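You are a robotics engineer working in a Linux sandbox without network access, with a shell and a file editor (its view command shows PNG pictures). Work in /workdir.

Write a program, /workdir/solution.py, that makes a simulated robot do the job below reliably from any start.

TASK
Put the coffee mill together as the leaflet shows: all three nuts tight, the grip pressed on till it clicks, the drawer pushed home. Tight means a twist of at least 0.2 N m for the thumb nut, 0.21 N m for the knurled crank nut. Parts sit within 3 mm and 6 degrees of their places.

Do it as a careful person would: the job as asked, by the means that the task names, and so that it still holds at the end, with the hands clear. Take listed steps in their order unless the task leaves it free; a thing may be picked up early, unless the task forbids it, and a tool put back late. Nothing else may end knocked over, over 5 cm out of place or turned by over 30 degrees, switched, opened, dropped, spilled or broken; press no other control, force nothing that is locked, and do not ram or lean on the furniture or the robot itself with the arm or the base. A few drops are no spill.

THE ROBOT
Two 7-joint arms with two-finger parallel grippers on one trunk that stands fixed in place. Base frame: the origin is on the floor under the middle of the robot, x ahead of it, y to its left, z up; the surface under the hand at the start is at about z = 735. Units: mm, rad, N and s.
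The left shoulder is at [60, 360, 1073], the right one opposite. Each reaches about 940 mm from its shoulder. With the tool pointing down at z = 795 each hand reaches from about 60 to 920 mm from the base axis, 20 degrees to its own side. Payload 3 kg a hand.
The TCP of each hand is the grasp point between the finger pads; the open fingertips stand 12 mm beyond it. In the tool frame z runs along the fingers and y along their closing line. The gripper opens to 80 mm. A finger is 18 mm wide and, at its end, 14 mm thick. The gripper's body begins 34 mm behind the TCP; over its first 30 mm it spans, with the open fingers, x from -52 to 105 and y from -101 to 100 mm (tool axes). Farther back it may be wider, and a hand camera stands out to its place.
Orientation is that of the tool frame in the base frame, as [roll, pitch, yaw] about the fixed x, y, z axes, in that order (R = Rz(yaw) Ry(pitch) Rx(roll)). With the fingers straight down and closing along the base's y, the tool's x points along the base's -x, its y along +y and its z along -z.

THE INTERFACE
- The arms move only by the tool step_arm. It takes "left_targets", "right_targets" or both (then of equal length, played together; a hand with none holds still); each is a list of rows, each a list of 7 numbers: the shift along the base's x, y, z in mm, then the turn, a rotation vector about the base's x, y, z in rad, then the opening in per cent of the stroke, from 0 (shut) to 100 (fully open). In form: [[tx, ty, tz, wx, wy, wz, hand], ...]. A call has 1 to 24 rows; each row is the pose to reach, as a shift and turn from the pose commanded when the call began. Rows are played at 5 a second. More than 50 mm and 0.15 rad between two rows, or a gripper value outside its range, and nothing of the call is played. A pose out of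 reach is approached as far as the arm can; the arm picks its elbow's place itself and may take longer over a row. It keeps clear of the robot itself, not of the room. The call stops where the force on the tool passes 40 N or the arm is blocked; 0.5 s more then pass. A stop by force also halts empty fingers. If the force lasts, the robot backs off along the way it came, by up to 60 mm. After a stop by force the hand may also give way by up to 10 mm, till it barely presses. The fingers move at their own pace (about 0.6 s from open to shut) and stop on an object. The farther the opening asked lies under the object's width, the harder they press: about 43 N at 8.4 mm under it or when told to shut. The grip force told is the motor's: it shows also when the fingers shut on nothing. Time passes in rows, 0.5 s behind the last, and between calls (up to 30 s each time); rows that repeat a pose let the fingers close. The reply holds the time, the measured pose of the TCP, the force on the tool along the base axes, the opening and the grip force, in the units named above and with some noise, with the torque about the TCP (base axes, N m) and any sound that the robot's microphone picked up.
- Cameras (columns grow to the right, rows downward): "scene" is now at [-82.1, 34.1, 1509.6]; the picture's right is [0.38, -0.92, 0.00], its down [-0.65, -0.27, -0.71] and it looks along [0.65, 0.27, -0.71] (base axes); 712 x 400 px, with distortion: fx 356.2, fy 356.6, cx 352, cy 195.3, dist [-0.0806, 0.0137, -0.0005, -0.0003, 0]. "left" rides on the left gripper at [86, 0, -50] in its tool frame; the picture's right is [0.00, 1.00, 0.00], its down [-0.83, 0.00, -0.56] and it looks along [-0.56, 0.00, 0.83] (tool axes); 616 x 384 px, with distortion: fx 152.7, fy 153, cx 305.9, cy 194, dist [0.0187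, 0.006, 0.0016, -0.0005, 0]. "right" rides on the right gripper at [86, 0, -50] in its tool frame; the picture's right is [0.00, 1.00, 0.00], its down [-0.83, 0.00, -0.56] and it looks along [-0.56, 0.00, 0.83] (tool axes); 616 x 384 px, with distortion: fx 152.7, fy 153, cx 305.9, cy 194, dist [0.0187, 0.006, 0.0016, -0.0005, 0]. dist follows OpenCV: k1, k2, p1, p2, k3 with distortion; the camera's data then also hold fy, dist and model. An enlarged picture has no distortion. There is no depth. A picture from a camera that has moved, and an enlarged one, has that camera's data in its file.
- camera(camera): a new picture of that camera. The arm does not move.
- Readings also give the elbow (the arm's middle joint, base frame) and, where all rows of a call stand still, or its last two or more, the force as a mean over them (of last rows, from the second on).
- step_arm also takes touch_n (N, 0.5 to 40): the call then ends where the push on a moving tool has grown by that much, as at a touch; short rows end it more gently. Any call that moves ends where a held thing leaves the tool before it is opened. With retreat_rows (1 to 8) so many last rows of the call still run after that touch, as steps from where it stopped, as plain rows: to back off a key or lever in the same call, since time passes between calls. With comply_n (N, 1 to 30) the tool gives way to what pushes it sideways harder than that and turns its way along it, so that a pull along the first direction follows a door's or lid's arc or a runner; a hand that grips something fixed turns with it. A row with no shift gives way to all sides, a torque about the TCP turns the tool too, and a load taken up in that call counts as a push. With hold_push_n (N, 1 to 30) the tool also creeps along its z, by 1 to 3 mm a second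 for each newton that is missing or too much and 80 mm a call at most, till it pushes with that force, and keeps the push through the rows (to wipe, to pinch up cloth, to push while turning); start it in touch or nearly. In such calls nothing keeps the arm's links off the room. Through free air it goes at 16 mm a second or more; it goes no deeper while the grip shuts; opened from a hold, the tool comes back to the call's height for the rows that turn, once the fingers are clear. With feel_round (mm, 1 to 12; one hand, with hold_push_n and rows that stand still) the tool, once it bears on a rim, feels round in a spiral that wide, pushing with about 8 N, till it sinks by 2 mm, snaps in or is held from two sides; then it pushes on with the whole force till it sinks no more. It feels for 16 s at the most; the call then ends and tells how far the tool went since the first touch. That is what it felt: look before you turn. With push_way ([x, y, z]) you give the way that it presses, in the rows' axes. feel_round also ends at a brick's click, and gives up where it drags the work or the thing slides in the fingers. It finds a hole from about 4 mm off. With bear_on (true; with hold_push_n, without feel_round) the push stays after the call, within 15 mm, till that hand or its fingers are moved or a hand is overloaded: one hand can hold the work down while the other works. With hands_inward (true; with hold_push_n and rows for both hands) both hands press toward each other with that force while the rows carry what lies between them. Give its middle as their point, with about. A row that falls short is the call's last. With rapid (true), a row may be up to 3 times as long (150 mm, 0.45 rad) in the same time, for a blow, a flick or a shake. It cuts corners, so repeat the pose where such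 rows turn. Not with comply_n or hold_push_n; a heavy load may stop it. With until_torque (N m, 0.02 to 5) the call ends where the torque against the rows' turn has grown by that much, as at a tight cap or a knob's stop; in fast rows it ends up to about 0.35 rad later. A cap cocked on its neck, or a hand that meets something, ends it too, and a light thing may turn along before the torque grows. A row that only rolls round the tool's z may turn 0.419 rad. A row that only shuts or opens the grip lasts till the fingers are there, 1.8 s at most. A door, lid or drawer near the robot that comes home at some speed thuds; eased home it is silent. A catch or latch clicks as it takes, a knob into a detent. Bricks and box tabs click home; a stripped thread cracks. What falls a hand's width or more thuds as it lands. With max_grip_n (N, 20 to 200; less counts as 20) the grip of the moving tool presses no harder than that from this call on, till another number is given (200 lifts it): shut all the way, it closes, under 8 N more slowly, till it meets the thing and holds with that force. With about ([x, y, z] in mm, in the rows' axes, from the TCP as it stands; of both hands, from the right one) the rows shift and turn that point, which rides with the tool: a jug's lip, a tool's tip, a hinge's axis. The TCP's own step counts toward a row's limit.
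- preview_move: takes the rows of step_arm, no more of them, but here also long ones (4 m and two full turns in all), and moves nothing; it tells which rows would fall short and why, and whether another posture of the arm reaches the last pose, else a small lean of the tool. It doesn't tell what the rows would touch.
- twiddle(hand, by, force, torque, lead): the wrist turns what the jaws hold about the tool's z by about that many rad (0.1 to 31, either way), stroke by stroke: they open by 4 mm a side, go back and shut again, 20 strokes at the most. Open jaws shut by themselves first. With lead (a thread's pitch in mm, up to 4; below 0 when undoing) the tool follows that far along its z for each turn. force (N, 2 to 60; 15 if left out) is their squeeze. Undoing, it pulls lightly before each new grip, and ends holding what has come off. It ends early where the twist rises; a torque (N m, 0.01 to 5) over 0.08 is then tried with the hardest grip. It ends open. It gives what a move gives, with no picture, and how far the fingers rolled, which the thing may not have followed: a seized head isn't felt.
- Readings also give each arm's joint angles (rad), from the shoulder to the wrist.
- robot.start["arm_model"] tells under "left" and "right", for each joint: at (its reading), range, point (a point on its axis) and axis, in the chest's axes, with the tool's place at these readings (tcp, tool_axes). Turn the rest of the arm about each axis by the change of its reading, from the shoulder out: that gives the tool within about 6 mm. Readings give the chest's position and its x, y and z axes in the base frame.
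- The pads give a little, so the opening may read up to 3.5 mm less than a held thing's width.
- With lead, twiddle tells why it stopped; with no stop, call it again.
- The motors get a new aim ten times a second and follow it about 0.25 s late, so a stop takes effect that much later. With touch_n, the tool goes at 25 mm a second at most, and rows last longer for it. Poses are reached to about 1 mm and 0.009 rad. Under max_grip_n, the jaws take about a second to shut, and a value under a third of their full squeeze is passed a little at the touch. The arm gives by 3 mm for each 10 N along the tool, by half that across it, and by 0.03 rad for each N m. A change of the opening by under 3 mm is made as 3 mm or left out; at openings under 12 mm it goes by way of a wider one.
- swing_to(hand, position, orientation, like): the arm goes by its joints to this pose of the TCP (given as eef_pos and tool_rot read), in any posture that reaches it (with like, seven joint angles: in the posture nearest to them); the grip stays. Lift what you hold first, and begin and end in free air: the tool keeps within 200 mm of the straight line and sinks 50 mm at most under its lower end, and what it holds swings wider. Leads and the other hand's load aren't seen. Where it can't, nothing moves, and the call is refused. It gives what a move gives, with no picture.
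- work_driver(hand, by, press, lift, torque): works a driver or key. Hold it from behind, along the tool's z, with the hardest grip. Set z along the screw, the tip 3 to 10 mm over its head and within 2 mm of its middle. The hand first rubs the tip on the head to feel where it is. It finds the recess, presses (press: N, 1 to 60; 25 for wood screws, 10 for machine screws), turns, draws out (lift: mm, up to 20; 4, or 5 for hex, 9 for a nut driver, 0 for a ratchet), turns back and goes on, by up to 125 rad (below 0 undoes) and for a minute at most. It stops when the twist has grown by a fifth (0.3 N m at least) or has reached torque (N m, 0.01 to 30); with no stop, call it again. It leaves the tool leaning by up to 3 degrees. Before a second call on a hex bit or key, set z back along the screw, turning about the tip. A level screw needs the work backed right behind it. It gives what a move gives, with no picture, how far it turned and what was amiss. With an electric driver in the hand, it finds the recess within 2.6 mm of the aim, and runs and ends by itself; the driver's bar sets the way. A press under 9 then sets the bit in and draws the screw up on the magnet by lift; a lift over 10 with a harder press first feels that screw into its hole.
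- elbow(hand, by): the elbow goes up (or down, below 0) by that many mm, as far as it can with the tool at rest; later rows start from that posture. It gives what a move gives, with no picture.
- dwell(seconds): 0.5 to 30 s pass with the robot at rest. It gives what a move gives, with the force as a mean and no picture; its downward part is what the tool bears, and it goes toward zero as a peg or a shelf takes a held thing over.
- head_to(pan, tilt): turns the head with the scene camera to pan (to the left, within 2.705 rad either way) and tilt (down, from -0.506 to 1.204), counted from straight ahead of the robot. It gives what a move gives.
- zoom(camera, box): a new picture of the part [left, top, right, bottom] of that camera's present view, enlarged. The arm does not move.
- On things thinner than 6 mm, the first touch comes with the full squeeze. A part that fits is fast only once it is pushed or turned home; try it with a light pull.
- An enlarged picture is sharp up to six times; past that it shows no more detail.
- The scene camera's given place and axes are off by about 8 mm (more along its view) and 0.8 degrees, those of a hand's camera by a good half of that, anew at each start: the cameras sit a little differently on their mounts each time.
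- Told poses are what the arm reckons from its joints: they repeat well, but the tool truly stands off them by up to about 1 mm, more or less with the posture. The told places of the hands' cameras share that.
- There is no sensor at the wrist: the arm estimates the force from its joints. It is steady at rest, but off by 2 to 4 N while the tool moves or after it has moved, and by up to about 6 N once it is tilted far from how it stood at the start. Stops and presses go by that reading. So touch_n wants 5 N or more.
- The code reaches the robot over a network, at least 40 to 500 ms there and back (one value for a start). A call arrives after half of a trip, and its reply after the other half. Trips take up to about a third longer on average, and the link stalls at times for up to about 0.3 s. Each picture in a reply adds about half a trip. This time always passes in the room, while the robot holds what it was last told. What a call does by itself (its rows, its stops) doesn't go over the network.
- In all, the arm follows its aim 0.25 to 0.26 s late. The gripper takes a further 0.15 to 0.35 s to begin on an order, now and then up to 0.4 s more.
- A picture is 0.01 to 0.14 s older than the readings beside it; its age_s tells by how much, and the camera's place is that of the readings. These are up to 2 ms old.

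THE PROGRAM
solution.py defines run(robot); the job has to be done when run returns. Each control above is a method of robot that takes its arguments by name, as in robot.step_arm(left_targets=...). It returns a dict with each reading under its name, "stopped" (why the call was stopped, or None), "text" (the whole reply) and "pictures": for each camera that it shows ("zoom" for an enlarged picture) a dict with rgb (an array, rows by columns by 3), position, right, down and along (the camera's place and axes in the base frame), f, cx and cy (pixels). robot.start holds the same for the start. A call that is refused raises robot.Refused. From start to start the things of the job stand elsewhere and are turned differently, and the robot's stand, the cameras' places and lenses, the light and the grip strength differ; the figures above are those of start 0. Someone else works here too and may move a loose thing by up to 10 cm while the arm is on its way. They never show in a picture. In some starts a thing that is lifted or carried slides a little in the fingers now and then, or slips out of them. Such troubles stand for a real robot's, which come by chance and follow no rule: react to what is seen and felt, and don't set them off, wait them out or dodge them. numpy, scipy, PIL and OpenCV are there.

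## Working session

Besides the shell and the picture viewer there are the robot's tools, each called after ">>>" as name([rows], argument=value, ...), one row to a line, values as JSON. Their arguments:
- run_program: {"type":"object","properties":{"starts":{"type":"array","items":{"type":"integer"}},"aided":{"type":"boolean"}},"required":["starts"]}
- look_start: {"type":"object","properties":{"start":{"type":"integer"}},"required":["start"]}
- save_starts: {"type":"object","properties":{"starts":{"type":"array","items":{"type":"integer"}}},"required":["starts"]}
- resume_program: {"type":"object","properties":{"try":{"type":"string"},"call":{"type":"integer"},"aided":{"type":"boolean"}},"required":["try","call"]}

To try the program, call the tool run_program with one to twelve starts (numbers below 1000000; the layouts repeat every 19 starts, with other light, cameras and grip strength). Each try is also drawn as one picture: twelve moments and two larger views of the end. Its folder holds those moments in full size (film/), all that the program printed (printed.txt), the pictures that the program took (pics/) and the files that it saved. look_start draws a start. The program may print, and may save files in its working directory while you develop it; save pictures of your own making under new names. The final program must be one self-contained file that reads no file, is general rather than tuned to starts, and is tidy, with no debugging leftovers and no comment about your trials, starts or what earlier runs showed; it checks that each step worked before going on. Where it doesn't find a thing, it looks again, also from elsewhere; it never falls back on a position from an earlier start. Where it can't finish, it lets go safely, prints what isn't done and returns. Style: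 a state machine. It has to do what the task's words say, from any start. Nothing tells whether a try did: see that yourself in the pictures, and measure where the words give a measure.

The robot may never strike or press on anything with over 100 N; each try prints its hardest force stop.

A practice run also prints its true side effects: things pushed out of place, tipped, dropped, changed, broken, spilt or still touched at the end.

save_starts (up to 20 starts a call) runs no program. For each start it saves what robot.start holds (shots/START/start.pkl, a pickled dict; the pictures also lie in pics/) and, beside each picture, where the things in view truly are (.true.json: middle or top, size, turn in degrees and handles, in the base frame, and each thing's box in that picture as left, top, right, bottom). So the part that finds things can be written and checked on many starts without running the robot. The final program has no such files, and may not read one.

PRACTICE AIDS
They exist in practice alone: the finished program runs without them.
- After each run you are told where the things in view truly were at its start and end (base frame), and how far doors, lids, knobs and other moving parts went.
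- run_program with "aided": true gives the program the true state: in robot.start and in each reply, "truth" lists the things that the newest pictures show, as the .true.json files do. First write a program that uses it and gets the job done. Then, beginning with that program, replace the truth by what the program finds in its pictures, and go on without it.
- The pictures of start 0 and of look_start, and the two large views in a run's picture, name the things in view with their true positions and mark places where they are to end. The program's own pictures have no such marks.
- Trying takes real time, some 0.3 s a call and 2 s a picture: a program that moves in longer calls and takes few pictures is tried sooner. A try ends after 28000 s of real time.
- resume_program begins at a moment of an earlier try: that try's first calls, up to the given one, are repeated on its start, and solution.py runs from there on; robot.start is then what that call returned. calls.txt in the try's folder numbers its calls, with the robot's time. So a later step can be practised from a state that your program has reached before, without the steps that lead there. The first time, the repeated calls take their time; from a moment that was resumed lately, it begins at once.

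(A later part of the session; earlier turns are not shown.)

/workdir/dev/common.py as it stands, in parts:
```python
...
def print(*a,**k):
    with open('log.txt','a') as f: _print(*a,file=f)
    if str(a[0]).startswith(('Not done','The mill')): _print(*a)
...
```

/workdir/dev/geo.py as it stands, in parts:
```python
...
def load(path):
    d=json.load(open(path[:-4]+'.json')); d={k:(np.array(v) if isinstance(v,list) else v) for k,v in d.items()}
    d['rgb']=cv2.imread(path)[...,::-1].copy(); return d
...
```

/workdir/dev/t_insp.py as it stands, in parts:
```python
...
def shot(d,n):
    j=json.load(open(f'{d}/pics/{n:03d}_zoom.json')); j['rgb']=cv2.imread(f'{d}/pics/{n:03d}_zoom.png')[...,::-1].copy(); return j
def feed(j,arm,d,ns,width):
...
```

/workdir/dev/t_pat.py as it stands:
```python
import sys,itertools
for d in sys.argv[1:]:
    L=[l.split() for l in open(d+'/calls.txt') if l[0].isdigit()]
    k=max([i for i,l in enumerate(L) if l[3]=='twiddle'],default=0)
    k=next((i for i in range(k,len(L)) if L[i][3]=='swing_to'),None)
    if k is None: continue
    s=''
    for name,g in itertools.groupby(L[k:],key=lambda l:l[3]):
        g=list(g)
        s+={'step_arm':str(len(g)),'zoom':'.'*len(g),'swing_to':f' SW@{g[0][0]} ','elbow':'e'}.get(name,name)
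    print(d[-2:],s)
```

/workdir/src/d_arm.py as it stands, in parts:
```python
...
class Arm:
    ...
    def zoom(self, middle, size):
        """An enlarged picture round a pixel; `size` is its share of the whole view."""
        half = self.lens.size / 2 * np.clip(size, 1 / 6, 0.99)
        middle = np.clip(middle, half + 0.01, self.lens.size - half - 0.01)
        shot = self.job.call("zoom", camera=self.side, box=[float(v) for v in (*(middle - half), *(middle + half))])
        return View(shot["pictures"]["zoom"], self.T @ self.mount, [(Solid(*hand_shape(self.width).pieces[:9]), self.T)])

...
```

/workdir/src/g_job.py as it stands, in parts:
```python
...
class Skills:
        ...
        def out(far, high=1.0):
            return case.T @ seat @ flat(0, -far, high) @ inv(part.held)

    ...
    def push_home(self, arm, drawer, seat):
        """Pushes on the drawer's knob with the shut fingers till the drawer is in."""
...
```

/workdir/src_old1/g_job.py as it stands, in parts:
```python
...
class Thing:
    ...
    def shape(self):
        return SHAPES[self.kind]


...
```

>>> run_program(starts=[74,84,85,86,87,88,89,90,91,92,93,94])

```text
start 74: the program ran to its end; ended at 1886 s after 830 calls; force stops 0; side effects: none; picture: runs/072_start74/film.png
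truly, at the start (base frame, mm): coffee mill case middle [666.0, -118.0, 808.0], turned -16.0 degrees; ring burr middle [514.0, -172.0, 748.0], turned -110.0 degrees; burr spindle middle [715.0, -340.0, 804.0], turned -55.0 degrees; brass mill hopper middle [570.0, -474.0, 757.0], turned -72.0 degrees; bearing bridge middle [538.0, 18.0, 740.0], turned -179.0 degrees; mill crank middle [742.0, -488.0, 748.0], turned -94.0 degrees; wooden mill drawer middle [820.0, -593.0, 754.0], turned 174.0 degrees; thumb nut middle [611.0, -782.0, 742.0], turned -98.0 degrees; thumb nut middle [613.0, -385.0, 742.0], turned -44.0 degrees; knurled crank nut middle [491.0, -612.0, 745.0], turned 81.0 degrees; crank grip middle [565.0, -648.0, 752.0], turned -158.0 degrees; spindle block middle [715.0, -340.0, 742.0], turned -55.0 degrees; sit-stand table top middle [746.0, -455.0, 688.0], slid to -0.0 (shut 0.0, open 400.0)
truly, at the end (base frame, mm): coffee mill case middle [666.0, -119.0, 808.0], turned -16.0 degrees; ring burr middle [666.0, -119.0, 814.0], turned -16.0 degrees; burr spindle middle [667.0, -119.0, 852.0], turned -30.0 degrees; brass mill hopper middle [667.0, -121.0, 837.0], turned -15.0 degrees; bearing bridge middle [667.0, -119.0, 866.0], turned 164.0 degrees; mill crank middle [707.0, -130.0, 904.0], turned -16.0 degrees; wooden mill drawer middle [661.0, -140.0, 766.0], turned -16.0 degrees; thumb nut middle [724.0, -135.0, 878.0], turned -78.0 degrees; thumb nut middle [609.0, -102.0, 878.0], turned -44.0 degrees; knurled crank nut middle [669.0, -119.0, 913.0], turned -69.0 degrees; crank grip middle [748.0, -141.0, 915.0], turned -108.0 degrees
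truly, parts that move: sit-stand table top slides from 0 (shut) to 400 (open) mm: -0 at the start, -0 to -0 on the way, -0 at the end; table up button slides from 0 (shut) to 2 (open) mm: -0 at the start, -0 to -0 on the way, -0 at the end; table down button slides from 0 (shut) to 2 (open) mm: -0 at the start, -0 to -0 on the way, -0 at the end
fetch: the right arm did not arrive (stopped in row 3 (right hand): the held thing left the tool; the commanded pose is now the measured one)
fetch: the knurled is not where it was
fit: the case is not where it was
The mill is put together.

start 84: the program ran to its end; ended at 1629 s after 798 calls; force stops 0; side effects: none; picture: runs/072_start84/film.png
truly, at the start (base frame, mm): coffee mill case middle [483.0, 439.0, 808.0], turned 2.0 degrees; ring burr middle [442.0, 641.0, 748.0], turned 166.0 degrees; burr spindle middle [554.0, 575.0, 804.0], turned -64.0 degrees; brass mill hopper middle [699.0, 640.0, 757.0], turned -15.0 degrees; bearing bridge middle [461.0, 805.0, 740.0], turned -30.0 degrees; mill crank middle [456.0, 57.0, 748.0], turned 82.0 degrees; wooden mill drawer middle [709.0, 310.0, 754.0], turned 43.0 degrees; thumb nut middle [705.0, 477.0, 742.0], turned -146.0 degrees; thumb nut middle [520.0, 88.0, 742.0], turned -140.0 degrees; knurled crank nut middle [419.0, 186.0, 745.0], turned -142.0 degrees; crank grip middle [530.0, -54.0, 752.0], turned 2.0 degrees; spindle block middle [554.0, 575.0, 742.0], turned -64.0 degrees; table up button middle [345.0, -10.0, 692.0], slid to -0.0 (shut 0.0, open 2.0); table down button middle [345.0, -53.0, 692.0], slid to -0.0 (shut 0.0, open 2.0)
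truly, at the end (base frame, mm): coffee mill case middle [483.0, 439.0, 808.0], turned 2.0 degrees; ring burr middle [483.0, 439.0, 814.0], turned -178.0 degrees; burr spindle middle [483.0, 439.0, 852.0], turned -101.0 degrees; brass mill hopper middle [483.0, 438.0, 837.0], turned -74.0 degrees; bearing bridge middle [483.0, 439.0, 866.0], turned 3.0 degrees; mill crank middle [524.0, 440.0, 904.0], turned 1.0 degrees; wooden mill drawer middle [483.0, 417.0, 766.0], turned 2.0 degrees; thumb nut middle [423.0, 436.0, 878.0], turned -153.0 degrees; thumb nut middle [543.0, 442.0, 878.0], turned -148.0 degrees; knurled crank nut middle [484.0, 439.0, 913.0], turned 40.0 degrees; crank grip middle [566.0, 441.0, 916.0], turned 47.0 degrees
truly, parts that move: table up button slides from 0 (shut) to 2 (open) mm: -0 at the start, -0 to -0 on the way, -0 at the end; table down button slides from 0 (shut) to 2 (open) mm: -0 at the start, -0 to -0 on the way, -0 at the end; sit-stand table top slides from 0 (shut) to 400 (open) mm: -0 at the start, -0 to -0 on the way, -0 at the end
fetch: the bridge is not where it was
The mill is put together.

start 85: the program ran to its end; ended at 1745 s after 844 calls; force stops 0; side effects: none; picture: runs/072_start85/film.png
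truly, at the start (base frame, mm): coffee mill case middle [587.0, 388.0, 808.0], turned 32.0 degrees; ring burr middle [575.0, 611.0, 748.0], turned -98.0 degrees; burr spindle middle [662.0, 551.0, 804.0], turned -98.0 degrees; brass mill hopper middle [761.0, 693.0, 757.0], turned 100.0 degrees; bearing bridge middle [506.0, 715.0, 740.0], turned 84.0 degrees; mill crank middle [497.0, 123.0, 748.0], turned -111.0 degrees; wooden mill drawer middle [689.0, 198.0, 754.0], turned -74.0 degrees; thumb nut middle [720.0, 84.0, 742.0], turned -4.0 degrees; thumb nut middle [850.0, 170.0, 742.0], turned -147.0 degrees; knurled crank nut middle [699.0, 1.0, 745.0], turned 120.0 degrees; crank grip middle [665.0, -105.0, 752.0], turned -107.0 degrees; spindle block middle [662.0, 551.0, 742.0], turned -98.0 degrees; table up button middle [395.0, -60.0, 692.0], slid to -0.0 (shut 0.0, open 2.0); table down button middle [395.0, -103.0, 692.0], slid to -0.0 (shut 0.0, open 2.0)
truly, at the end (base frame, mm): coffee mill case middle [587.0, 389.0, 808.0], turned 32.0 degrees; ring burr middle [588.0, 389.0, 814.0], turned -147.0 degrees; burr spindle middle [588.0, 389.0, 852.0], turned -150.0 degrees; brass mill hopper middle [587.0, 390.0, 837.0], turned -141.0 degrees; bearing bridge middle [588.0, 390.0, 866.0], turned -148.0 degrees; mill crank middle [622.0, 410.0, 904.0], turned 31.0 degrees; wooden mill drawer middle [599.0, 370.0, 766.0], turned 32.0 degrees; thumb nut middle [536.0, 358.0, 878.0], turned 22.0 degrees; thumb nut middle [638.0, 421.0, 878.0], turned 52.0 degrees; knurled crank nut middle [589.0, 390.0, 913.0], turned 149.0 degrees; crank grip middle [659.0, 433.0, 916.0], turned -58.0 degrees
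truly, parts that move: table up button slides from 0 (shut) to 2 (open) mm: -0 at the start, -0 to -0 on the way, -0 at the end; table down button slides from 0 (shut) to 2 (open) mm: -0 at the start, -0 to -0 on the way, -0 at the end; sit-stand table top slides from 0 (shut) to 400 (open) mm: -0 at the start, -0 to -0 on the way, -0 at the end
fetch: the crank is not where it was
The mill is put together.

start 86: the program ran to its end; ended at 1417 s after 786 calls; force stops 0; side effects: none; picture: runs/072_start86/film.png
truly, at the start (base frame, mm): coffee mill case middle [698.0, 341.0, 808.0], turned -167.0 degrees; ring burr middle [555.0, 325.0, 748.0], turned 19.0 degrees; burr spindle middle [761.0, 544.0, 804.0], turned -115.0 degrees; brass mill hopper middle [691.0, 667.0, 757.0], turned 69.0 degrees; bearing bridge middle [544.0, 493.0, 740.0], turned 61.0 degrees; mill crank middle [576.0, -12.0, 748.0], turned -86.0 degrees; wooden mill drawer middle [734.0, 178.0, 754.0], turned 66.0 degrees; thumb nut middle [598.0, 153.0, 742.0], turned 16.0 degrees; thumb nut middle [802.0, 38.0, 742.0], turned -73.0 degrees; knurled crank nut middle [544.0, 75.0, 745.0], turned 7.0 degrees; crank grip middle [610.0, 222.0, 752.0], turned -43.0 degrees; table up button middle [445.0, -60.0, 692.0], slid to -0.0 (shut 0.0, open 2.0); table down button middle [445.0, -103.0, 692.0], slid to -0.0 (shut 0.0, open 2.0); spindle block middle [761.0, 544.0, 742.0], turned -115.0 degrees
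truly, at the end (base frame, mm): coffee mill case middle [697.0, 340.0, 808.0], turned -166.0 degrees; ring burr middle [697.0, 340.0, 814.0], turned 13.0 degrees; burr spindle middle [696.0, 340.0, 852.0], turned -177.0 degrees; brass mill hopper middle [697.0, 340.0, 837.0], turned 177.0 degrees; bearing bridge middle [696.0, 341.0, 866.0], turned -166.0 degrees; mill crank middle [658.0, 330.0, 904.0], turned -165.0 degrees; wooden mill drawer middle [691.0, 361.0, 766.0], turned -166.0 degrees; thumb nut middle [755.0, 354.0, 878.0], turned 95.0 degrees; thumb nut middle [639.0, 326.0, 878.0], turned -56.0 degrees; knurled crank nut middle [696.0, 340.0, 913.0], turned 177.0 degrees; crank grip middle [616.0, 319.0, 917.0], turned -177.0 degrees
truly, parts that move: table up button slides from 0 (shut) to 2 (open) mm: -0 at the start, -0 to -0 on the way, -0 at the end; table down button slides from 0 (shut) to 2 (open) mm: -0 at the start, -0 to -0 on the way, -0 at the end; sit-stand table top slides from 0 (shut) to 400 (open) mm: -0 at the start, -0 to -0 on the way, -0 at the end
The mill is put together.

start 87: the program ran to its end; ended at 1744 s after 854 calls; force stops 0; side effects: none; picture: runs/072_start87/film.png
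truly, at the start (base frame, mm): coffee mill case middle [524.0, 401.0, 808.0], turned 176.0 degrees; ring burr middle [561.0, 647.0, 748.0], turned -58.0 degrees; burr spindle middle [581.0, 528.0, 804.0], turned -93.0 degrees; brass mill hopper middle [730.0, 454.0, 757.0], turned -11.0 degrees; bearing bridge middle [460.0, 674.0, 740.0], turned -83.0 degrees; mill crank middle [629.0, 287.0, 748.0], turned 3.0 degrees; wooden mill drawer middle [726.0, -96.0, 754.0], turned 35.0 degrees; thumb nut middle [638.0, 184.0, 742.0], turned -81.0 degrees; thumb nut middle [456.0, 142.0, 742.0], turned 102.0 degrees; knurled crank nut middle [693.0, 148.0, 745.0], turned -164.0 degrees; crank grip middle [696.0, 340.0, 752.0], turned 69.0 degrees; spindle block middle [581.0, 528.0, 742.0], turned -93.0 degrees; table up button middle [395.0, -60.0, 692.0], slid to -0.0 (shut 0.0, open 2.0); table down button middle [395.0, -103.0, 692.0], slid to -0.0 (shut 0.0, open 2.0)
truly, at the end (base frame, mm): coffee mill case middle [524.0, 399.0, 808.0], turned 177.0 degrees; ring burr middle [523.0, 399.0, 814.0], turned -3.0 degrees; burr spindle middle [523.0, 399.0, 852.0], turned -105.0 degrees; brass mill hopper middle [523.0, 399.0, 837.0], turned -41.0 degrees; bearing bridge middle [523.0, 399.0, 866.0], turned -4.0 degrees; mill crank middle [482.0, 402.0, 904.0], turned 177.0 degrees; wooden mill drawer middle [525.0, 421.0, 766.0], turned 177.0 degrees; thumb nut middle [464.0, 402.0, 878.0], turned -82.0 degrees; thumb nut middle [584.0, 395.0, 878.0], turned 119.0 degrees; knurled crank nut middle [522.0, 399.0, 913.0], turned 15.0 degrees; crank grip middle [440.0, 404.0, 915.0], turned 100.0 degrees
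truly, parts that move: table up button slides from 0 (shut) to 2 (open) mm: -0 at the start, -0 to -0 on the way, -0 at the end; table down button slides from 0 (shut) to 2 (open) mm: -0 at the start, -0 to -0 on the way, -0 at the end; sit-stand table top slides from 0 (shut) to 400 (open) mm: -0 at the start, -0 to -0 on the way, -0 at the end
fetch: the thumb is not where it was
The mill is put together.

start 88: the program ran to its end; ended at 2073 s after 1064 calls; force stops 5, the hardest at 101 N; side effects: none; picture: runs/072_start88/film.png
truly, at the start (base frame, mm): coffee mill case middle [642.0, 372.0, 808.0], turned -39.0 degrees; ring burr middle [466.0, 427.0, 748.0], turned 26.0 degrees; burr spindle middle [565.0, 532.0, 804.0], turned -90.0 degrees; brass mill hopper middle [683.0, 698.0, 757.0], turned 73.0 degrees; bearing bridge middle [493.0, 704.0, 740.0], turned 134.0 degrees; mill crank middle [503.0, 116.0, 748.0], turned 149.0 degrees; wooden mill drawer middle [721.0, 132.0, 754.0], turned 106.0 degrees; thumb nut middle [500.0, 9.0, 742.0], turned 15.0 degrees; thumb nut middle [483.0, -81.0, 742.0], turned 148.0 degrees; knurled crank nut middle [565.0, 207.0, 745.0], turned -123.0 degrees; crank grip middle [593.0, 86.0, 752.0], turned -61.0 degrees; table up button middle [395.0, -60.0, 692.0], slid to -0.0 (shut 0.0, open 2.0); spindle block middle [565.0, 532.0, 742.0], turned -90.0 degrees; table down button middle [395.0, -103.0, 692.0], slid to -0.0 (shut 0.0, open 2.0)
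truly, at the end (base frame, mm): coffee mill case middle [633.0, 365.0, 808.0], turned -36.0 degrees; ring burr middle [633.0, 365.0, 814.0], turned -36.0 degrees; burr spindle middle [634.0, 366.0, 852.0], turned -4.0 degrees; brass mill hopper middle [633.0, 365.0, 837.0], turned 25.0 degrees; bearing bridge middle [634.0, 365.0, 866.0], turned 143.0 degrees; mill crank middle [628.0, 406.0, 904.0], turned 98.0 degrees; wooden mill drawer middle [561.0, 32.0, 754.0], turned -53.0 degrees; thumb nut middle [585.0, 401.0, 878.0], turned 63.0 degrees; thumb nut middle [682.0, 329.0, 878.0], turned 161.0 degrees; knurled crank nut middle [634.0, 367.0, 913.0], turned -176.0 degrees; crank grip middle [622.0, 449.0, 916.0], turned 95.0 degrees
truly, parts that move: table up button slides from 0 (shut) to 2 (open) mm: -0 at the start, -0 to -0 on the way, -0 at the end; table down button slides from 0 (shut) to 2 (open) mm: -0 at the start, -0 to -0 on the way, -0 at the end; sit-stand table top slides from 0 (shut) to 400 (open) mm: -0 at the start, -0 to -0 on the way, -0 at the end
as asked; the commanded pose now lies on the row's line, as far along as the tool got)
relay: the right arm did not arrive (stopped in row 2 (right hand): the force on the tool changed by as much as was asked; the commanded pose now lies on the row's line, as far along as the tool got)
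relay: the right arm did not arrive (stopped in row 1 (right hand): the force on the tool changed by as much as was asked; the commanded pose now lies on the row's line, as far along as the tool got)
relay: the right arm did not arrive (stopped in row 2 (right hand): the force on the tool passed its limit at 40 N (the readings are from after the stop); the commanded pose is now the measured one)
relay: the right arm did not arrive (stopped in row 2 (right hand): the force on the tool changed by as much as was asked; the commanded pose now lies on the row's line, as far along as the tool got)
relay: the right arm did not arrive (stopped in row 1 (right hand): the force on the tool changed by as much as was asked; the commanded pose now lies on the row's line, as far along as the tool got)
relay: the right arm did not arrive (stopped in row 2 (right hand): the force on the tool passed its limit at 43 N (the readings are from after the stop); the commanded pose is now the measured one)
relay: the right arm did not arrive (stopped in row 2 (right hand): the force on the tool changed by as much as was asked; the commanded pose now lies on the row's line, as far along as the tool got)
relay: the right arm did not arrive (stopped in row 2 (right hand): the force on the tool changed by as much as was asked; the commanded pose now lies on the row's line, as far along as the tool got)
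relay: the right arm did not arrive (stopped in row 2 (right hand): the force on the tool changed by as much as was asked; the commanded pose now lies on the row's line, as far along as the tool got)
relay: the right arm did not arrive (stopped in row 2 (right hand): the force on the tool passed its limit at 61 N (the readings are from after the stop); the commanded pose is now the measured one)
relay: the right arm did not arrive (stopped in row 2 (right hand): the force on the tool changed by as much as was asked; the commanded pose now lies on the row's line, as far along as the tool got)
relay: the right arm did not arrive (stopped in row 2 (right hand): the force on the tool passed its limit at 40 N (the readings are from after the stop); the commanded pose is now the measured one)
Not done: drawer

start 89: the program ran to its end; ended at 1901 s after 922 calls; force stops 0; side effects: none; picture: runs/072_start89/film.png
truly, at the start (base frame, mm): coffee mill case middle [618.0, 496.0, 808.0], turned -87.0 degrees; ring burr middle [494.0, 522.0, 748.0], turned -89.0 degrees; burr spindle middle [595.0, 732.0, 804.0], turned -88.0 degrees; brass mill hopper middle [479.0, 829.0, 757.0], turned 2.0 degrees; bearing bridge middle [482.0, 693.0, 740.0], turned 91.0 degrees; mill crank middle [643.0, 343.0, 748.0], turned 60.0 degrees; wooden mill drawer middle [591.0, 118.0, 754.0], turned -166.0 degrees; thumb nut middle [580.0, 635.0, 742.0], turned 73.0 degrees; thumb nut middle [396.0, 50.0, 742.0], turned 7.0 degrees; knurled crank nut middle [472.0, 282.0, 745.0], turned -27.0 degrees; crank grip middle [426.0, 455.0, 752.0], turned 43.0 degrees; table down button middle [345.0, 47.0, 692.0], slid to -0.0 (shut 0.0, open 2.0); table up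 button middle [345.0, 90.0, 692.0], slid to -0.0 (shut 0.0, open 2.0)
truly, at the end (base frame, mm): coffee mill case middle [607.0, 484.0, 808.0], turned -89.0 degrees; ring burr middle [607.0, 483.0, 814.0], turned -89.0 degrees; burr spindle middle [606.0, 484.0, 852.0], turned -99.0 degrees; brass mill hopper middle [606.0, 483.0, 837.0], turned -90.0 degrees; bearing bridge middle [607.0, 484.0, 866.0], turned 92.0 degrees; mill crank middle [608.0, 444.0, 904.0], turned -89.0 degrees; wooden mill drawer middle [585.0, 483.0, 766.0], turned -89.0 degrees; thumb nut middle [606.0, 544.0, 878.0], turned 111.0 degrees; thumb nut middle [608.0, 424.0, 878.0], turned 48.0 degrees; knurled crank nut middle [607.0, 483.0, 913.0], turned 155.0 degrees; crank grip middle [609.0, 401.0, 917.0], turned 30.0 degrees
truly, parts that move: table down button slides from 0 (shut) to 2 (open) mm: -0 at the start, -0 to -0 on the way, -0 at the end; table up button slides from 0 (shut) to 2 (open) mm: -0 at the start, -0 to -0 on the way, -0 at the end; sit-stand table top slides from 0 (shut) to 400 (open) mm: -0 at the start, -0 to -0 on the way, -0 at the end
fasten: the left arm did not arrive (it fell short)
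fasten: the left arm did not arrive (it fell short)
fasten: the left arm did not arrive (it fell short)
fasten: the left arm did not arrive (it fell short)
fasten: the left arm did not arrive (it fell short)
fasten: the left arm did not arrive (it fell short)
fasten: the left arm did not arrive (it fell short)
fasten: the left arm did not arrive (it fell short)
fasten: the left arm did not arrive (it fell short)
fasten: the left arm did not arrive (it fell short)
fasten: the left arm did not arrive (it fell short)
fasten: the left arm did not arrive (it fell short)
fasten: the left arm did not arrive (it fell short)
fasten: the left arm did not arrive (it fell short)
fasten: the left arm did not arrive (it fell short)
fasten: the left arm did not arrive (it fell short)
fasten: the left arm did not arrive (it fell short)
fasten: the left arm did not arrive (it fell short)
fasten: the left arm did not arrive (it fell short)
fasten: the left arm did not arrive (it fell short)
fasten: the left arm did not arrive (stopped in row 2 (left hand): the arm was blocked (arm near the robot's body); the commanded pose is now the measured one)
The mill is put together.

start 90: the program ran to its end; ended at 1797 s after 904 calls; force stops 0; side effects: none; picture: runs/072_start90/film.png
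truly, at the start (base frame, mm): coffee mill case middle [615.0, 409.0, 808.0], turned -2.0 degrees; ring burr middle [499.0, 634.0, 748.0], turned -20.0 degrees; burr spindle middle [637.0, 546.0, 804.0], turned -86.0 degrees; brass mill hopper middle [633.0, 706.0, 757.0], turned -125.0 degrees; bearing bridge middle [458.0, 813.0, 740.0], turned 143.0 degrees; mill crank middle [533.0, 267.0, 748.0], turned -136.0 degrees; wooden mill drawer middle [523.0, -43.0, 754.0], turned -77.0 degrees; thumb nut middle [732.0, 339.0, 742.0], turned -42.0 degrees; thumb nut middle [711.0, 257.0, 742.0], turned -38.0 degrees; knurled crank nut middle [466.0, 98.0, 745.0], turned 119.0 degrees; crank grip middle [640.0, 240.0, 752.0], turned 3.0 degrees; table up button middle [345.0, -10.0, 692.0], slid to -0.0 (shut 0.0, open 2.0); table down button middle [345.0, -53.0, 692.0], slid to -0.0 (shut 0.0, open 2.0)
truly, at the end (base frame, mm): coffee mill case middle [617.0, 409.0, 808.0], turned -2.0 degrees; ring burr middle [617.0, 409.0, 814.0], turned -2.0 degrees; burr spindle middle [617.0, 408.0, 852.0], turned -93.0 degrees; brass mill hopper middle [616.0, 409.0, 837.0], turned 171.0 degrees; bearing bridge middle [616.0, 408.0, 866.0], turned 177.0 degrees; mill crank middle [656.0, 407.0, 904.0], turned -3.0 degrees; wooden mill drawer middle [616.0, 387.0, 766.0], turned -2.0 degrees; thumb nut middle [677.0, 406.0, 878.0], turned 134.0 degrees; thumb nut middle [557.0, 411.0, 878.0], turned -52.0 degrees; knurled crank nut middle [617.0, 408.0, 913.0], turned 150.0 degrees; crank grip middle [699.0, 405.0, 917.0], turned 90.0 degrees
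truly, parts that move: table up button slides from 0 (shut) to 2 (open) mm: -0 at the start, -0 to -0 on the way, -0 at the end; table down button slides from 0 (shut) to 2 (open) mm: -0 at the start, -0 to -0 on the way, -0 at the end; sit-stand table top slides from 0 (shut) to 400 (open) mm: -0 at the start, -0 to -0 on the way, -0 at the end
fetch: the crank is not where it was
The mill is put together.

start 91: the program ran to its end; ended at 1819 s after 763 calls; force stops 0; side effects: none; picture: runs/072_start91/film.png
truly, at the start (base frame, mm): coffee mill case middle [668.0, 395.0, 808.0], turned -177.0 degrees; ring burr middle [679.0, 266.0, 748.0], turned 179.0 degrees; burr spindle middle [578.0, 525.0, 804.0], turned -100.0 degrees; brass mill hopper middle [501.0, 712.0, 757.0], turned 153.0 degrees; bearing bridge middle [492.0, 462.0, 740.0], turned 98.0 degrees; mill crank middle [632.0, 30.0, 748.0], turned -121.0 degrees; wooden mill drawer middle [495.0, 148.0, 754.0], turned -12.0 degrees; thumb nut middle [709.0, 206.0, 742.0], turned -49.0 degrees; thumb nut middle [482.0, 290.0, 742.0], turned 22.0 degrees; knurled crank nut middle [821.0, -23.0, 745.0], turned 74.0 degrees; crank grip middle [660.0, -82.0, 752.0], turned 55.0 degrees; table up button middle [395.0, -60.0, 692.0], slid to -0.0 (shut 0.0, open 2.0); spindle block middle [578.0, 525.0, 742.0], turned -100.0 degrees; table down button middle [395.0, -103.0, 692.0], slid to -0.0 (shut 0.0, open 2.0)
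truly, at the end (base frame, mm): coffee mill case middle [672.0, 399.0, 808.0], turned -180.0 degrees; ring burr middle [672.0, 398.0, 814.0], turned 0.0 degrees; burr spindle middle [673.0, 400.0, 860.0], turned 135.0 degrees; brass mill hopper middle [672.0, 398.0, 837.0], turned 138.0 degrees; bearing bridge middle [673.0, 400.0, 866.0], turned -180.0 degrees; mill crank middle [704.0, 431.0, 905.0], turned 45.0 degrees; wooden mill drawer middle [495.0, 148.0, 754.0], turned -12.0 degrees; thumb nut middle [612.0, 399.0, 878.0], turned -45.0 degrees; thumb nut middle [732.0, 399.0, 878.0], turned 25.0 degrees; knurled crank nut middle [677.0, 403.0, 926.0], turned 58.0 degrees; crank grip middle [660.0, -82.0, 752.0], turned 55.0 degrees
truly, parts that move: table up button slides from 0 (shut) to 2 (open) mm: -0 at the start, -0 to -0 on the way, -0 at the end; table down button slides from 0 (shut) to 2 (open) mm: -0 at the start, -0 to -0 on the way, -0 at the end; sit-stand table top slides from 0 (shut) to 400 (open) mm: -0 at the start, -0 to -0 on the way, -0 at the end
fetch: the ring is not where it was
fasten: the crank nut is not between the fingers
fasten: the crank is not to be seen
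fasten: the hand does not get round the nut
fasten: the knurled is not in its seat
fasten: the knurled is not in its seat
search: the knurled is not to be found
Not done: knurled, grip, drawer

start 92: the program ran to its end; ended at 2525 s after 1156 calls; force stops 0; side effects: none; picture: runs/072_start92/film.png
truly, at the start (base frame, mm): coffee mill case middle [675.0, 484.0, 808.0], turned -88.0 degrees; ring burr middle [509.0, 727.0, 748.0], turned 104.0 degrees; burr spindle middle [613.0, 642.0, 804.0], turned -99.0 degrees; brass mill hopper middle [565.0, 825.0, 757.0], turned -95.0 degrees; bearing bridge middle [508.0, 499.0, 740.0], turned -41.0 degrees; mill crank middle [489.0, 188.0, 748.0], turned -111.0 degrees; wooden mill drawer middle [613.0, 190.0, 754.0], turned -102.0 degrees; thumb nut middle [532.0, 334.0, 742.0], turned 90.0 degrees; thumb nut middle [642.0, 324.0, 742.0], turned 178.0 degrees; knurled crank nut middle [809.0, 420.0, 745.0], turned 96.0 degrees; crank grip middle [583.0, -28.0, 752.0], turned -14.0 degrees; table up button middle [395.0, 40.0, 692.0], slid to -0.0 (shut 0.0, open 2.0); table down button middle [395.0, -3.0, 692.0], slid to -0.0 (shut 0.0, open 2.0)
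truly, at the end (base frame, mm): coffee mill case middle [647.0, 447.0, 808.0], turned -89.0 degrees; ring burr middle [648.0, 447.0, 814.0], turned 91.0 degrees; burr spindle middle [647.0, 447.0, 852.0], turned -103.0 degrees; brass mill hopper middle [648.0, 447.0, 837.0], turned 129.0 degrees; bearing bridge middle [647.0, 447.0, 866.0], turned -89.0 degrees; mill crank middle [648.0, 406.0, 904.0], turned -89.0 degrees; wooden mill drawer middle [625.0, 447.0, 766.0], turned -89.0 degrees; thumb nut middle [649.0, 387.0, 878.0], turned -178.0 degrees; thumb nut middle [646.0, 507.0, 878.0], turned 78.0 degrees; knurled crank nut middle [647.0, 446.0, 913.0], turned -66.0 degrees; crank grip middle [649.0, 364.0, 916.0], turned 14.0 degrees
truly, parts that move: table up button slides from 0 (shut) to 2 (open) mm: -0 at the start, -0 to -0 on the way, -0 at the end; table down button slides from 0 (shut) to 2 (open) mm: -0 at the start, -0 to -0 on the way, -0 at the end; sit-stand table top slides from 0 (shut) to 400 (open) mm: -0 at the start, -0 to -0 on the way, -0 at the end
fit: the left arm did not arrive (stopped in row 6 (left hand): the held thing left the tool; the commanded pose is now the measured one)
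fetch: the thumb is not where it was
fetch: the left arm did not arrive (stopped in row 3 (left hand): the held thing left the tool; the commanded pose is now the measured one)
fit: the left arm did not arrive (stopped in row 3 (left hand): the held thing left the tool; the commanded pose is now the measured one)
fasten: the knurled is not in its seat
The mill is put together.

start 93: the program ran to its end; ended at 1410 s after 777 calls; force stops 0; side effects: none; picture: runs/072_start93/film.png
truly, at the start (base frame, mm): coffee mill case middle [666.0, -118.0, 808.0], turned -16.0 degrees; ring burr middle [514.0, -172.0, 748.0], turned -110.0 degrees; burr spindle middle [715.0, -340.0, 804.0], turned -55.0 degrees; brass mill hopper middle [570.0, -474.0, 757.0], turned -72.0 degrees; bearing bridge middle [538.0, 18.0, 740.0], turned -179.0 degrees; mill crank middle [742.0, -488.0, 748.0], turned -94.0 degrees; wooden mill drawer middle [820.0, -593.0, 754.0], turned 174.0 degrees; thumb nut middle [611.0, -782.0, 742.0], turned -98.0 degrees; thumb nut middle [613.0, -385.0, 742.0], turned -44.0 degrees; knurled crank nut middle [491.0, -612.0, 745.0], turned 81.0 degrees; crank grip middle [565.0, -648.0, 752.0], turned -158.0 degrees
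truly, at the end (base frame, mm): coffee mill case middle [664.0, -117.0, 808.0], turned -15.0 degrees; ring burr middle [664.0, -117.0, 814.0], turned -16.0 degrees; burr spindle middle [664.0, -117.0, 852.0], turned -28.0 degrees; brass mill hopper middle [664.0, -117.0, 837.0], turned -17.0 degrees; bearing bridge middle [664.0, -117.0, 866.0], turned 164.0 degrees; mill crank middle [703.0, -128.0, 904.0], turned -16.0 degrees; wooden mill drawer middle [658.0, -138.0, 766.0], turned -15.0 degrees; thumb nut middle [607.0, -101.0, 878.0], turned -83.0 degrees; thumb nut middle [722.0, -133.0, 878.0], turned -56.0 degrees; knurled crank nut middle [665.0, -117.0, 913.0], turned -78.0 degrees; crank grip middle [744.0, -140.0, 916.0], turned -116.0 degrees
truly, parts that move: table up button slides from 0 (shut) to 2 (open) mm: -0 at the start, -0 to -0 on the way, -0 at the end; sit-stand table top slides from 0 (shut) to 400 (open) mm: -0 at the start, -0 to -0 on the way, -0 at the end; table down button slides from 0 (shut) to 2 (open) mm: -0 at the start, -0 to -0 on the way, -0 at the end
fit: the right arm did not arrive (stopped in row 16 (right hand): the held thing left the tool; the commanded pose is now the measured one)
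The mill is put together.

start 94: the program ran to its end; ended at 1543 s after 798 calls; force stops 0; side effects: none; picture: runs/072_start94/film.png
truly, at the start (base frame, mm): coffee mill case middle [756.0, 196.0, 808.0], turned -25.0 degrees; ring burr middle [764.0, 384.0, 748.0], turned -11.0 degrees; burr spindle middle [549.0, 479.0, 804.0], turned -112.0 degrees; brass mill hopper middle [660.0, 611.0, 757.0], turned -71.0 degrees; bearing bridge middle [520.0, 614.0, 740.0], turned 96.0 degrees; mill crank middle [710.0, 2.0, 748.0], turned -40.0 degrees; wooden mill drawer middle [507.0, 276.0, 754.0], turned -152.0 degrees; thumb nut middle [445.0, 101.0, 742.0], turned 123.0 degrees; thumb nut middle [622.0, 267.0, 742.0], turned -63.0 degrees; knurled crank nut middle [532.0, 1.0, 745.0], turned 168.0 degrees; crank grip middle [518.0, -95.0, 752.0], turned -21.0 degrees; spindle block middle [549.0, 479.0, 742.0], turned -112.0 degrees
truly, at the end (base frame, mm): coffee mill case middle [756.0, 195.0, 808.0], turned -26.0 degrees; ring burr middle [755.0, 195.0, 814.0], turned -25.0 degrees; burr spindle middle [756.0, 195.0, 852.0], turned -129.0 degrees; brass mill hopper middle [755.0, 195.0, 837.0], turned -70.0 degrees; bearing bridge middle [755.0, 195.0, 866.0], turned 154.0 degrees; mill crank middle [792.0, 176.0, 904.0], turned -27.0 degrees; wooden mill drawer middle [747.0, 175.0, 766.0], turned -26.0 degrees; thumb nut middle [810.0, 169.0, 878.0], turned 128.0 degrees; thumb nut middle [702.0, 221.0, 878.0], turned -102.0 degrees; knurled crank nut middle [757.0, 194.0, 913.0], turned -13.0 degrees; crank grip middle [830.0, 157.0, 916.0], turned 7.0 degrees
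truly, parts that move: table down button slides from 0 (shut) to 2 (open) mm: -0 at the start, -0 to -0 on the way, -0 at the end; table up button slides from 0 (shut) to 2 (open) mm: -0 at the start, -0 to -0 on the way, -0 at the end; sit-stand table top slides from 0 (shut) to 400 (open) mm: -0 at the start, -0 to -0 on the way, -0 at the end
fetch: the hopper is not where it was
The mill is put together.
```

```bash
cd /workdir
cut -c1-150 runs/072_start88/printed.txt; python3 dev/t_pat.py runs/072_start{88,89,91}; cat > dev/t_path.py <<'E'
import sys,json,glob,numpy as np
d,lo=sys.argv[1],int(sys.argv[2]); hi=int(sys.argv[3]) if len(sys.argv)>3 else 9999
fs=sorted(glob.glob(d+'/pics/*zoom.json'),key=lambda f:int(f.split('/')[-1].split('_')[0])); last=None; out=[]
for f in fs:
    n=int(f.split('/')[-1].split('_')[0])
    if not lo<=n<=hi: continue
    j=json.load(open(f)); r,dn,a=[np.array(j[k]) for k in('right','down','along')]
    x=-.83*dn-.56*a; z=-.56*dn+.83*a; p=np.array(j['position'])-86*x+50*z
    if last is None or np.linalg.norm(p-last)>2: out.append(f'{n}:{p[0]:.0f},{p[1]:.0f},{p[2]:.0f}/{np.degrees(np.arctan2(-x[1],-x[0])):.0f}')
    last=p
print(' '.join(out))
E
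python3 dev/t_path.py runs/072_start88 740; echo; python3 dev/t_path.py runs/072_start89 740; echo; python3 dev/t_path.py runs/072_start91 260 680
```

```text
fit: the case is not where it was
fit: the drawer does not go into the case
fit: the right arm did not arrive (stopped in row 9 (right hand): the held thing left the tool; the commanded pose is now the measured one)
fit: the drawer does not go into the case
fit: the drawer does not go into the case
fasten: the drawer is not in its seat
fit: the right arm did not arrive (stopped in row 11 (right hand): the force on the tool changed by as much as was asked; the commanded pose now lies 
relay: the right arm did not arrive (stopped in row 9 (right hand): the force on the tool changed by as much as was asked; the commanded pose now lies
relay: the right arm did not arrive (stopped in row 9 (right hand): the force on the tool changed by as much as was asked; the commanded pose now lies
relay: the right arm did not arrive (stopped in row 10 (right hand): the force on the tool changed by as much as was asked; the commanded pose now lie
relay: the right arm did not arrive (stopped in row 3 (right hand): the force on the tool passed its limit at 101 N (the readings are from after the s
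relay: the right arm did not arrive (stopped in row 2 (right hand): the force on the tool changed by as much as was asked; the commanded pose now lies
relay: the right arm did not arrive (stopped in row 2 (right hand): the force on the tool changed by as much as was asked; the commanded pose now lies
relay: the right arm did not arrive (stopped in row 1 (right hand): the force on the tool changed by as much as was asked; the commanded pose now lies
relay: the right arm did not arrive (stopped in row 2 (right hand): the force on the tool passed its limit at 40 N (the readings are from after the st
relay: the right arm did not arrive (stopped in row 2 (right hand): the force on the tool changed by as much as was asked; the commanded pose now lies
relay: the right arm did not arrive (stopped in row 1 (right hand): the force on the tool changed by as much as was asked; the commanded pose now lies
relay: the right arm did not arrive (stopped in row 2 (right hand): the force on the tool passed its limit at 43 N (the readings are from after the st
relay: the right arm did not arrive (stopped in row 2 (right hand): the force on the tool changed by as much as was asked; the commanded pose now lies
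relay: the right arm did not arrive (stopped in row 2 (right hand): the force on the tool changed by as much as was asked; the commanded pose now lies
relay: the right arm did not arrive (stopped in row 2 (right hand): the force on the tool changed by as much as was asked; the commanded pose now lies
relay: the right arm did not arrive (stopped in row 2 (right hand): the force on the tool passed its limit at 61 N (the readings are from after the st
relay: the right arm did not arrive (stopped in row 2 (right hand): the force on the tool changed by as much as was asked; the commanded pose now lies
relay: the right arm did not arrive (stopped in row 2 (right hand): the force on the tool passed its limit at 40 N (the readings are from after the st
Not done: drawer
88  SW@268 4..76..22..80..48..14..15..13..13..9..9..9..10..9..9..10..9....6..7..2.1.2.1.2...2.3...5...2.1.2.1.3..3.5....2.1.2.1.2..2..1..2..1..2..1..2..5.6e2.1.2.1.4....2.1.2.1.2.1.2..2..1..2..1..2..1..2..4.5.1.2.1.2..2..1..2..1..2..1..2..5.5.1.2.1.2..2..8..2.2...1...2....2.2e2.4.1.2.2.14.4.4.4.5.4.4.5.4.4.4.4.4.4.4
89  SW@353 4..76..76..61..14..16..8..14..11..10..11..12..11..11..12....7..7..2.1.2.1.2...2.3...6...2.1.2.1.2..2..111....1..3
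91  SW@441 4..52..3..1 SW@508 4..10..1 SW@528 4..5.3...1...1..1 SW@555 5..5.3...1...1....2.2.2.2....2.2.2....3.3.2....2.2.3....3.1e1....2.2.2.1....2.1.1.3....2.2....2.3.1.2....2.1.3.1....2.1.1.1....2.2.1....2.1.1....2.2.4.4
743:706,322,941/-53 747:706,321,967/-53 760:739,138,852/-163 762:740,139,791/-163 765:740,138,766/-163 767:740,138,795/-163 771:545,256,781/51 776:632,33,790/-30 783:616,373,1056/0 789:633,32,852/-30 791:633,32,792/-30 794:633,33,766/-29 796:634,33,795/-29 799:545,255,783/51 803:557,269,780/50 806:547,254,781/51 810:559,266,780/52 813:549,254,781/51 817:560,266,779/52 820:550,252,781/52 825:560,266,780/52 832:632,32,791/-30 842:634,33,853/-30 844:635,31,791/-30 847:634,32,766/-30 849:634,31,796/-30 854:594,125,1056/60 861:618,114,895/90 863:623,108,895/-30 866:599,111,852/-0 868:599,110,792/-0 871:599,111,766/0 873:599,111,796/0 876:542,252,783/53 880:561,266,780/53 883:557,242,782/57 887:567,259,780/56 890:557,243,781/56 895:567,260,780/55 898:558,242,781/56 902:568,260,780/56 908:634,13,790/30 914:634,13,852/30 916:634,14,792/30 919:634,13,766/30 921:634,13,796/30 924:554,237,784/54 928:568,260,780/54 931:558,243,781/54 935:555,268,781/52 938:559,244,780/57 942:570,260,780/57 945:558,245,781/57 950:582,248,780/65 957:634,13,790/30 963:634,13,852/30 965:634,14,792/30 968:635,13,765/30 970:635,13,795/30 973:548,239,783/57 977:576,280,780/56 987:545,273,909/-150 991:545,273,965/-150 994:547,272,871/-150 1004:512,252,1045/-150 1010:540,271,884/-150 1016:589,300,895/0 1022:573,285,863/52 1024:574,284,804/52 1027:574,284,774/51 1030:574,284,805/51 1045:543,28,794/30 1050:540,25,793/30 1109:541,25,793/30

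750:608,484,951/-123 789:608,482,988/-32 802:424,456,848/-30 804:425,456,787/-30 807:426,455,761/-30 809:426,456,791/-30 812:607,402,949/-44 818:608,401,936/-44 822:608,401,966/-44 836:585,137,853/-76 838:586,136,791/-76 841:586,136,765/-76 843:587,137,795/-76 846:456,478,781/2 850:507,482,779/2 966:525,481,919/-30 972:608,484,989/-32

263:728,399,920/-41 269:708,208,829/-60 271:707,205,768/-60 274:708,206,752/-60 276:708,206,781/-60 280:609,392,903/-41 284:608,390,894/-41 288:609,390,919/-41 312:653,66,840/-121 314:653,65,782/-121 317:652,65,750/-121 319:652,65,781/-121 321:666,396,936/-176 350:666,395,919/-173 352:666,395,927/-173 407:667,393,906/173 410:667,393,936/173 418:814,-23,834/30 422:820,-22,832/30 424:820,-23,774/30 427:820,-23,751/30 429:819,-23,781/30 432:591,-22,776/30 442:591,-22,833/-75 444:592,-21,773/-75 448:592,-21,752/-75 450:592,-21,782/-75 453:665,393,938/-37 473:665,394,927/-36 477:666,393,996/-42 486:665,395,953/-128 541:665,394,995/-42 555:670,400,952/-128 567:672,398,996/-41 576:670,399,951/-129 583:270,650,1150/-0 587:676,390,1030/-60 591:675,407,1031/60 595:675,404,994/-41 605:670,398,951/-129 612:270,650,1151/-0 616:679,395,1029/-60 620:680,412,1028/60 624:664,425,1055/-60 630:735,280,843/-30 634:741,286,838/-120 637:475,199,843/-30 640:676,378,1055/90 646:668,509,839/-60 649:728,282,819/-120 652:697,417,1056/-150 660:647,523,819/90 664:522,406,828/-150 667:650,386,1055/30 673:569,505,818/90 676:538,383,818/150 680:697,399,1056/180
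```

View /workdir/runs/072_start88/film.png

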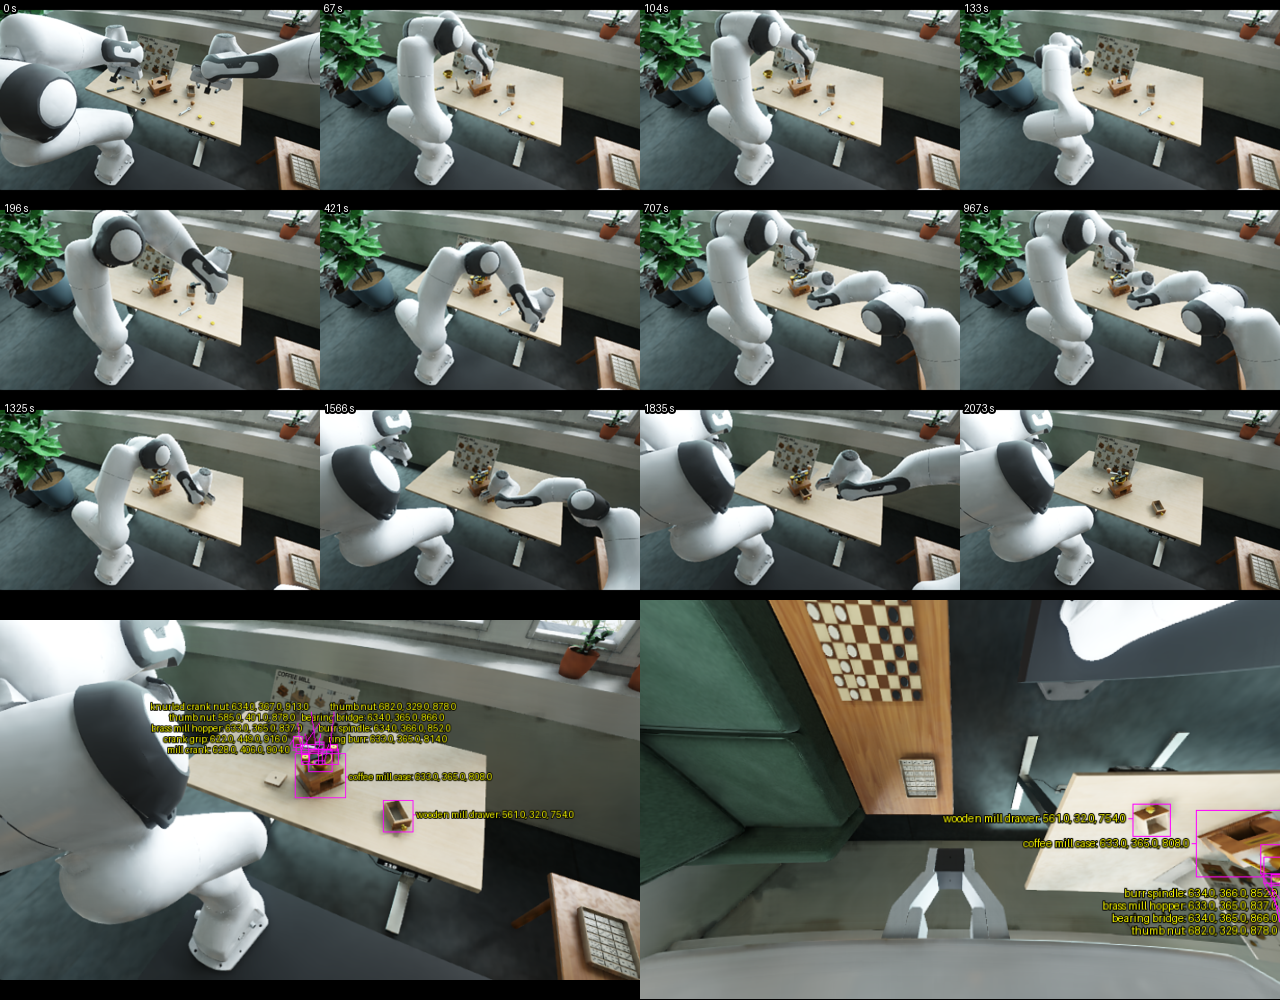

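```bash
cd /workdir; cat > dev/mont.py <<'E'
import cv2,numpy as np,sys
ims=[]
for a in sys.argv[2:]:
    if not a.isdigit(): d=a; continue
    n=int(a); im=cv2.imread(f'{d}/pics/{n:03d}_zoom.png'); s=min(400/im.shape[1],260/im.shape[0]); im=cv2.resize(im,None,fx=s,fy=s,interpolation=cv2.INTER_AREA)
    c=np.zeros((260,400,3),np.uint8); c[:im.shape[0],:im.shape[1]]=im[:260,:400]; cv2.putText(c,f'{d[-2:]} {n}',(3,15),0,.5,(0,255,0)); ims.append(c)
while len(ims)%4: ims.append(ims[0]*0)
cv2.imwrite(sys.argv[1],np.vstack([np.hstack(ims[k:k+4]) for k in range(0,len(ims),4)]))
E
python3 dev/mont.py /tmp/m.png runs/072_start88 772 800 978 989 1027 1030 1045 1109 runs/072_start91 473 477 487 541 556 567 577 588; awk 'NR>=978{printf "%s:%.1f%s ", $1, $2-p, substr($4,1,1)} {p=$2}' runs/072_start88/calls.txt; echo; echo; awk 'NR>=800 && NR<=845{printf "%s:%.1f%s ", $1, $2-p, substr($4,1,1)} {p=$2}' runs/072_start89/calls.txt
```

```text
978:0.0z 979:2.7s 980:5.5s 981:3.2s 982:2.7s 983:4.8s 984:3.2s 985:1.8s 986:4.8s 987:3.2s 988:2.7s 989:5.0s 990:4.0s 991:2.2s 992:5.3s 993:0.1z 994:2.2s 995:3.8s 996:1.7s 997:5.2s 998:0.1z 999:2.3s 1000:3.8s 1001:1.6s 1002:5.2s 1003:0.0z 1004:1.7s 1005:3.8s 1006:1.5s 1007:5.2s 1008:0.1z 1009:1.2s 1010:1.2s 1011:3.8s 1012:1.8s 1013:5.3s 1014:0.1z 1015:1.5s 1016:3.7s 1017:1.7s 1018:5.2s 1019:0.1z 1020:1.6s 1021:3.7s 1022:1.8s 1023:5.2s 1024:0.0z 1025:1.4s 1026:1.1s 1027:3.8s 1028:1.5s 1029:5.3s 1030:0.1z 1031:1.3s 1032:3.8s 1033:1.6s 1034:5.2s 1035:0.1z 1036:1.6s 1037:3.8s 1038:1.5s 1039:5.3s 1040:0.0z 1041:1.6s 1042:3.7s 1043:1.8s 1044:5.2s 1045:0.1z 1046:1.5s 1047:3.8s 1048:1.5s 1049:5.2s 1050:0.1z 1051:1.6s 1052:3.7s 1053:1.8s 1054:5.2s 1055:0.1z 1056:1.6s 1057:3.8s 1058:1.8s 1059:5.2s 1060:0.1z 1061:1.4s 1062:1.7s 1063:4.9s 1064:1.6s 

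800:0.2z 801:0.5z 802:1.7s 803:1.5s 804:3.5s 805:3.2s 806:1.0s 807:4.3s 808:2.1s 809:1.3s 810:4.3s 811:4.0s 812:2.2s 813:1.3s 814:0.9s 815:4.1s 816:4.6s 817:2.1s 818:1.4s 819:0.9s 820:5.6s 821:1.5s 822:2.4s 823:1.3s 824:0.9s 825:4.0s 826:4.0s 827:1.6s 828:1.4s 829:0.9s 830:5.6s 831:1.1s 832:2.5s 833:1.3s 834:0.9s 835:4.0s 836:2.2s 837:1.1s 838:0.9s 839:3.6s 840:4.6s 841:2.5s 842:1.1s 843:0.9s 844:5.5s 845:1.6s [ WARN:0@0.040] global loadsave.cpp:275 findDecoder imread_('runs/072_start88/pics/989_zoom.png'): can't open/read file: check file path/integrity
Traceback (most recent call last):
  File "/workdir/dev/mont.py", line 5, in <module>
    n=int(a); im=cv2.imread(f'{d}/pics/{n:03d}_zoom.png'); s=min(400/im.shape[1],260/im.shape[0]); im=cv2.resize(im,None,fx=s,fy=s,interpolation=cv2.INTER_AREA)
                                                                     ^^^^^^^^
AttributeError: 'NoneType' object has no attribute 'shape'
```

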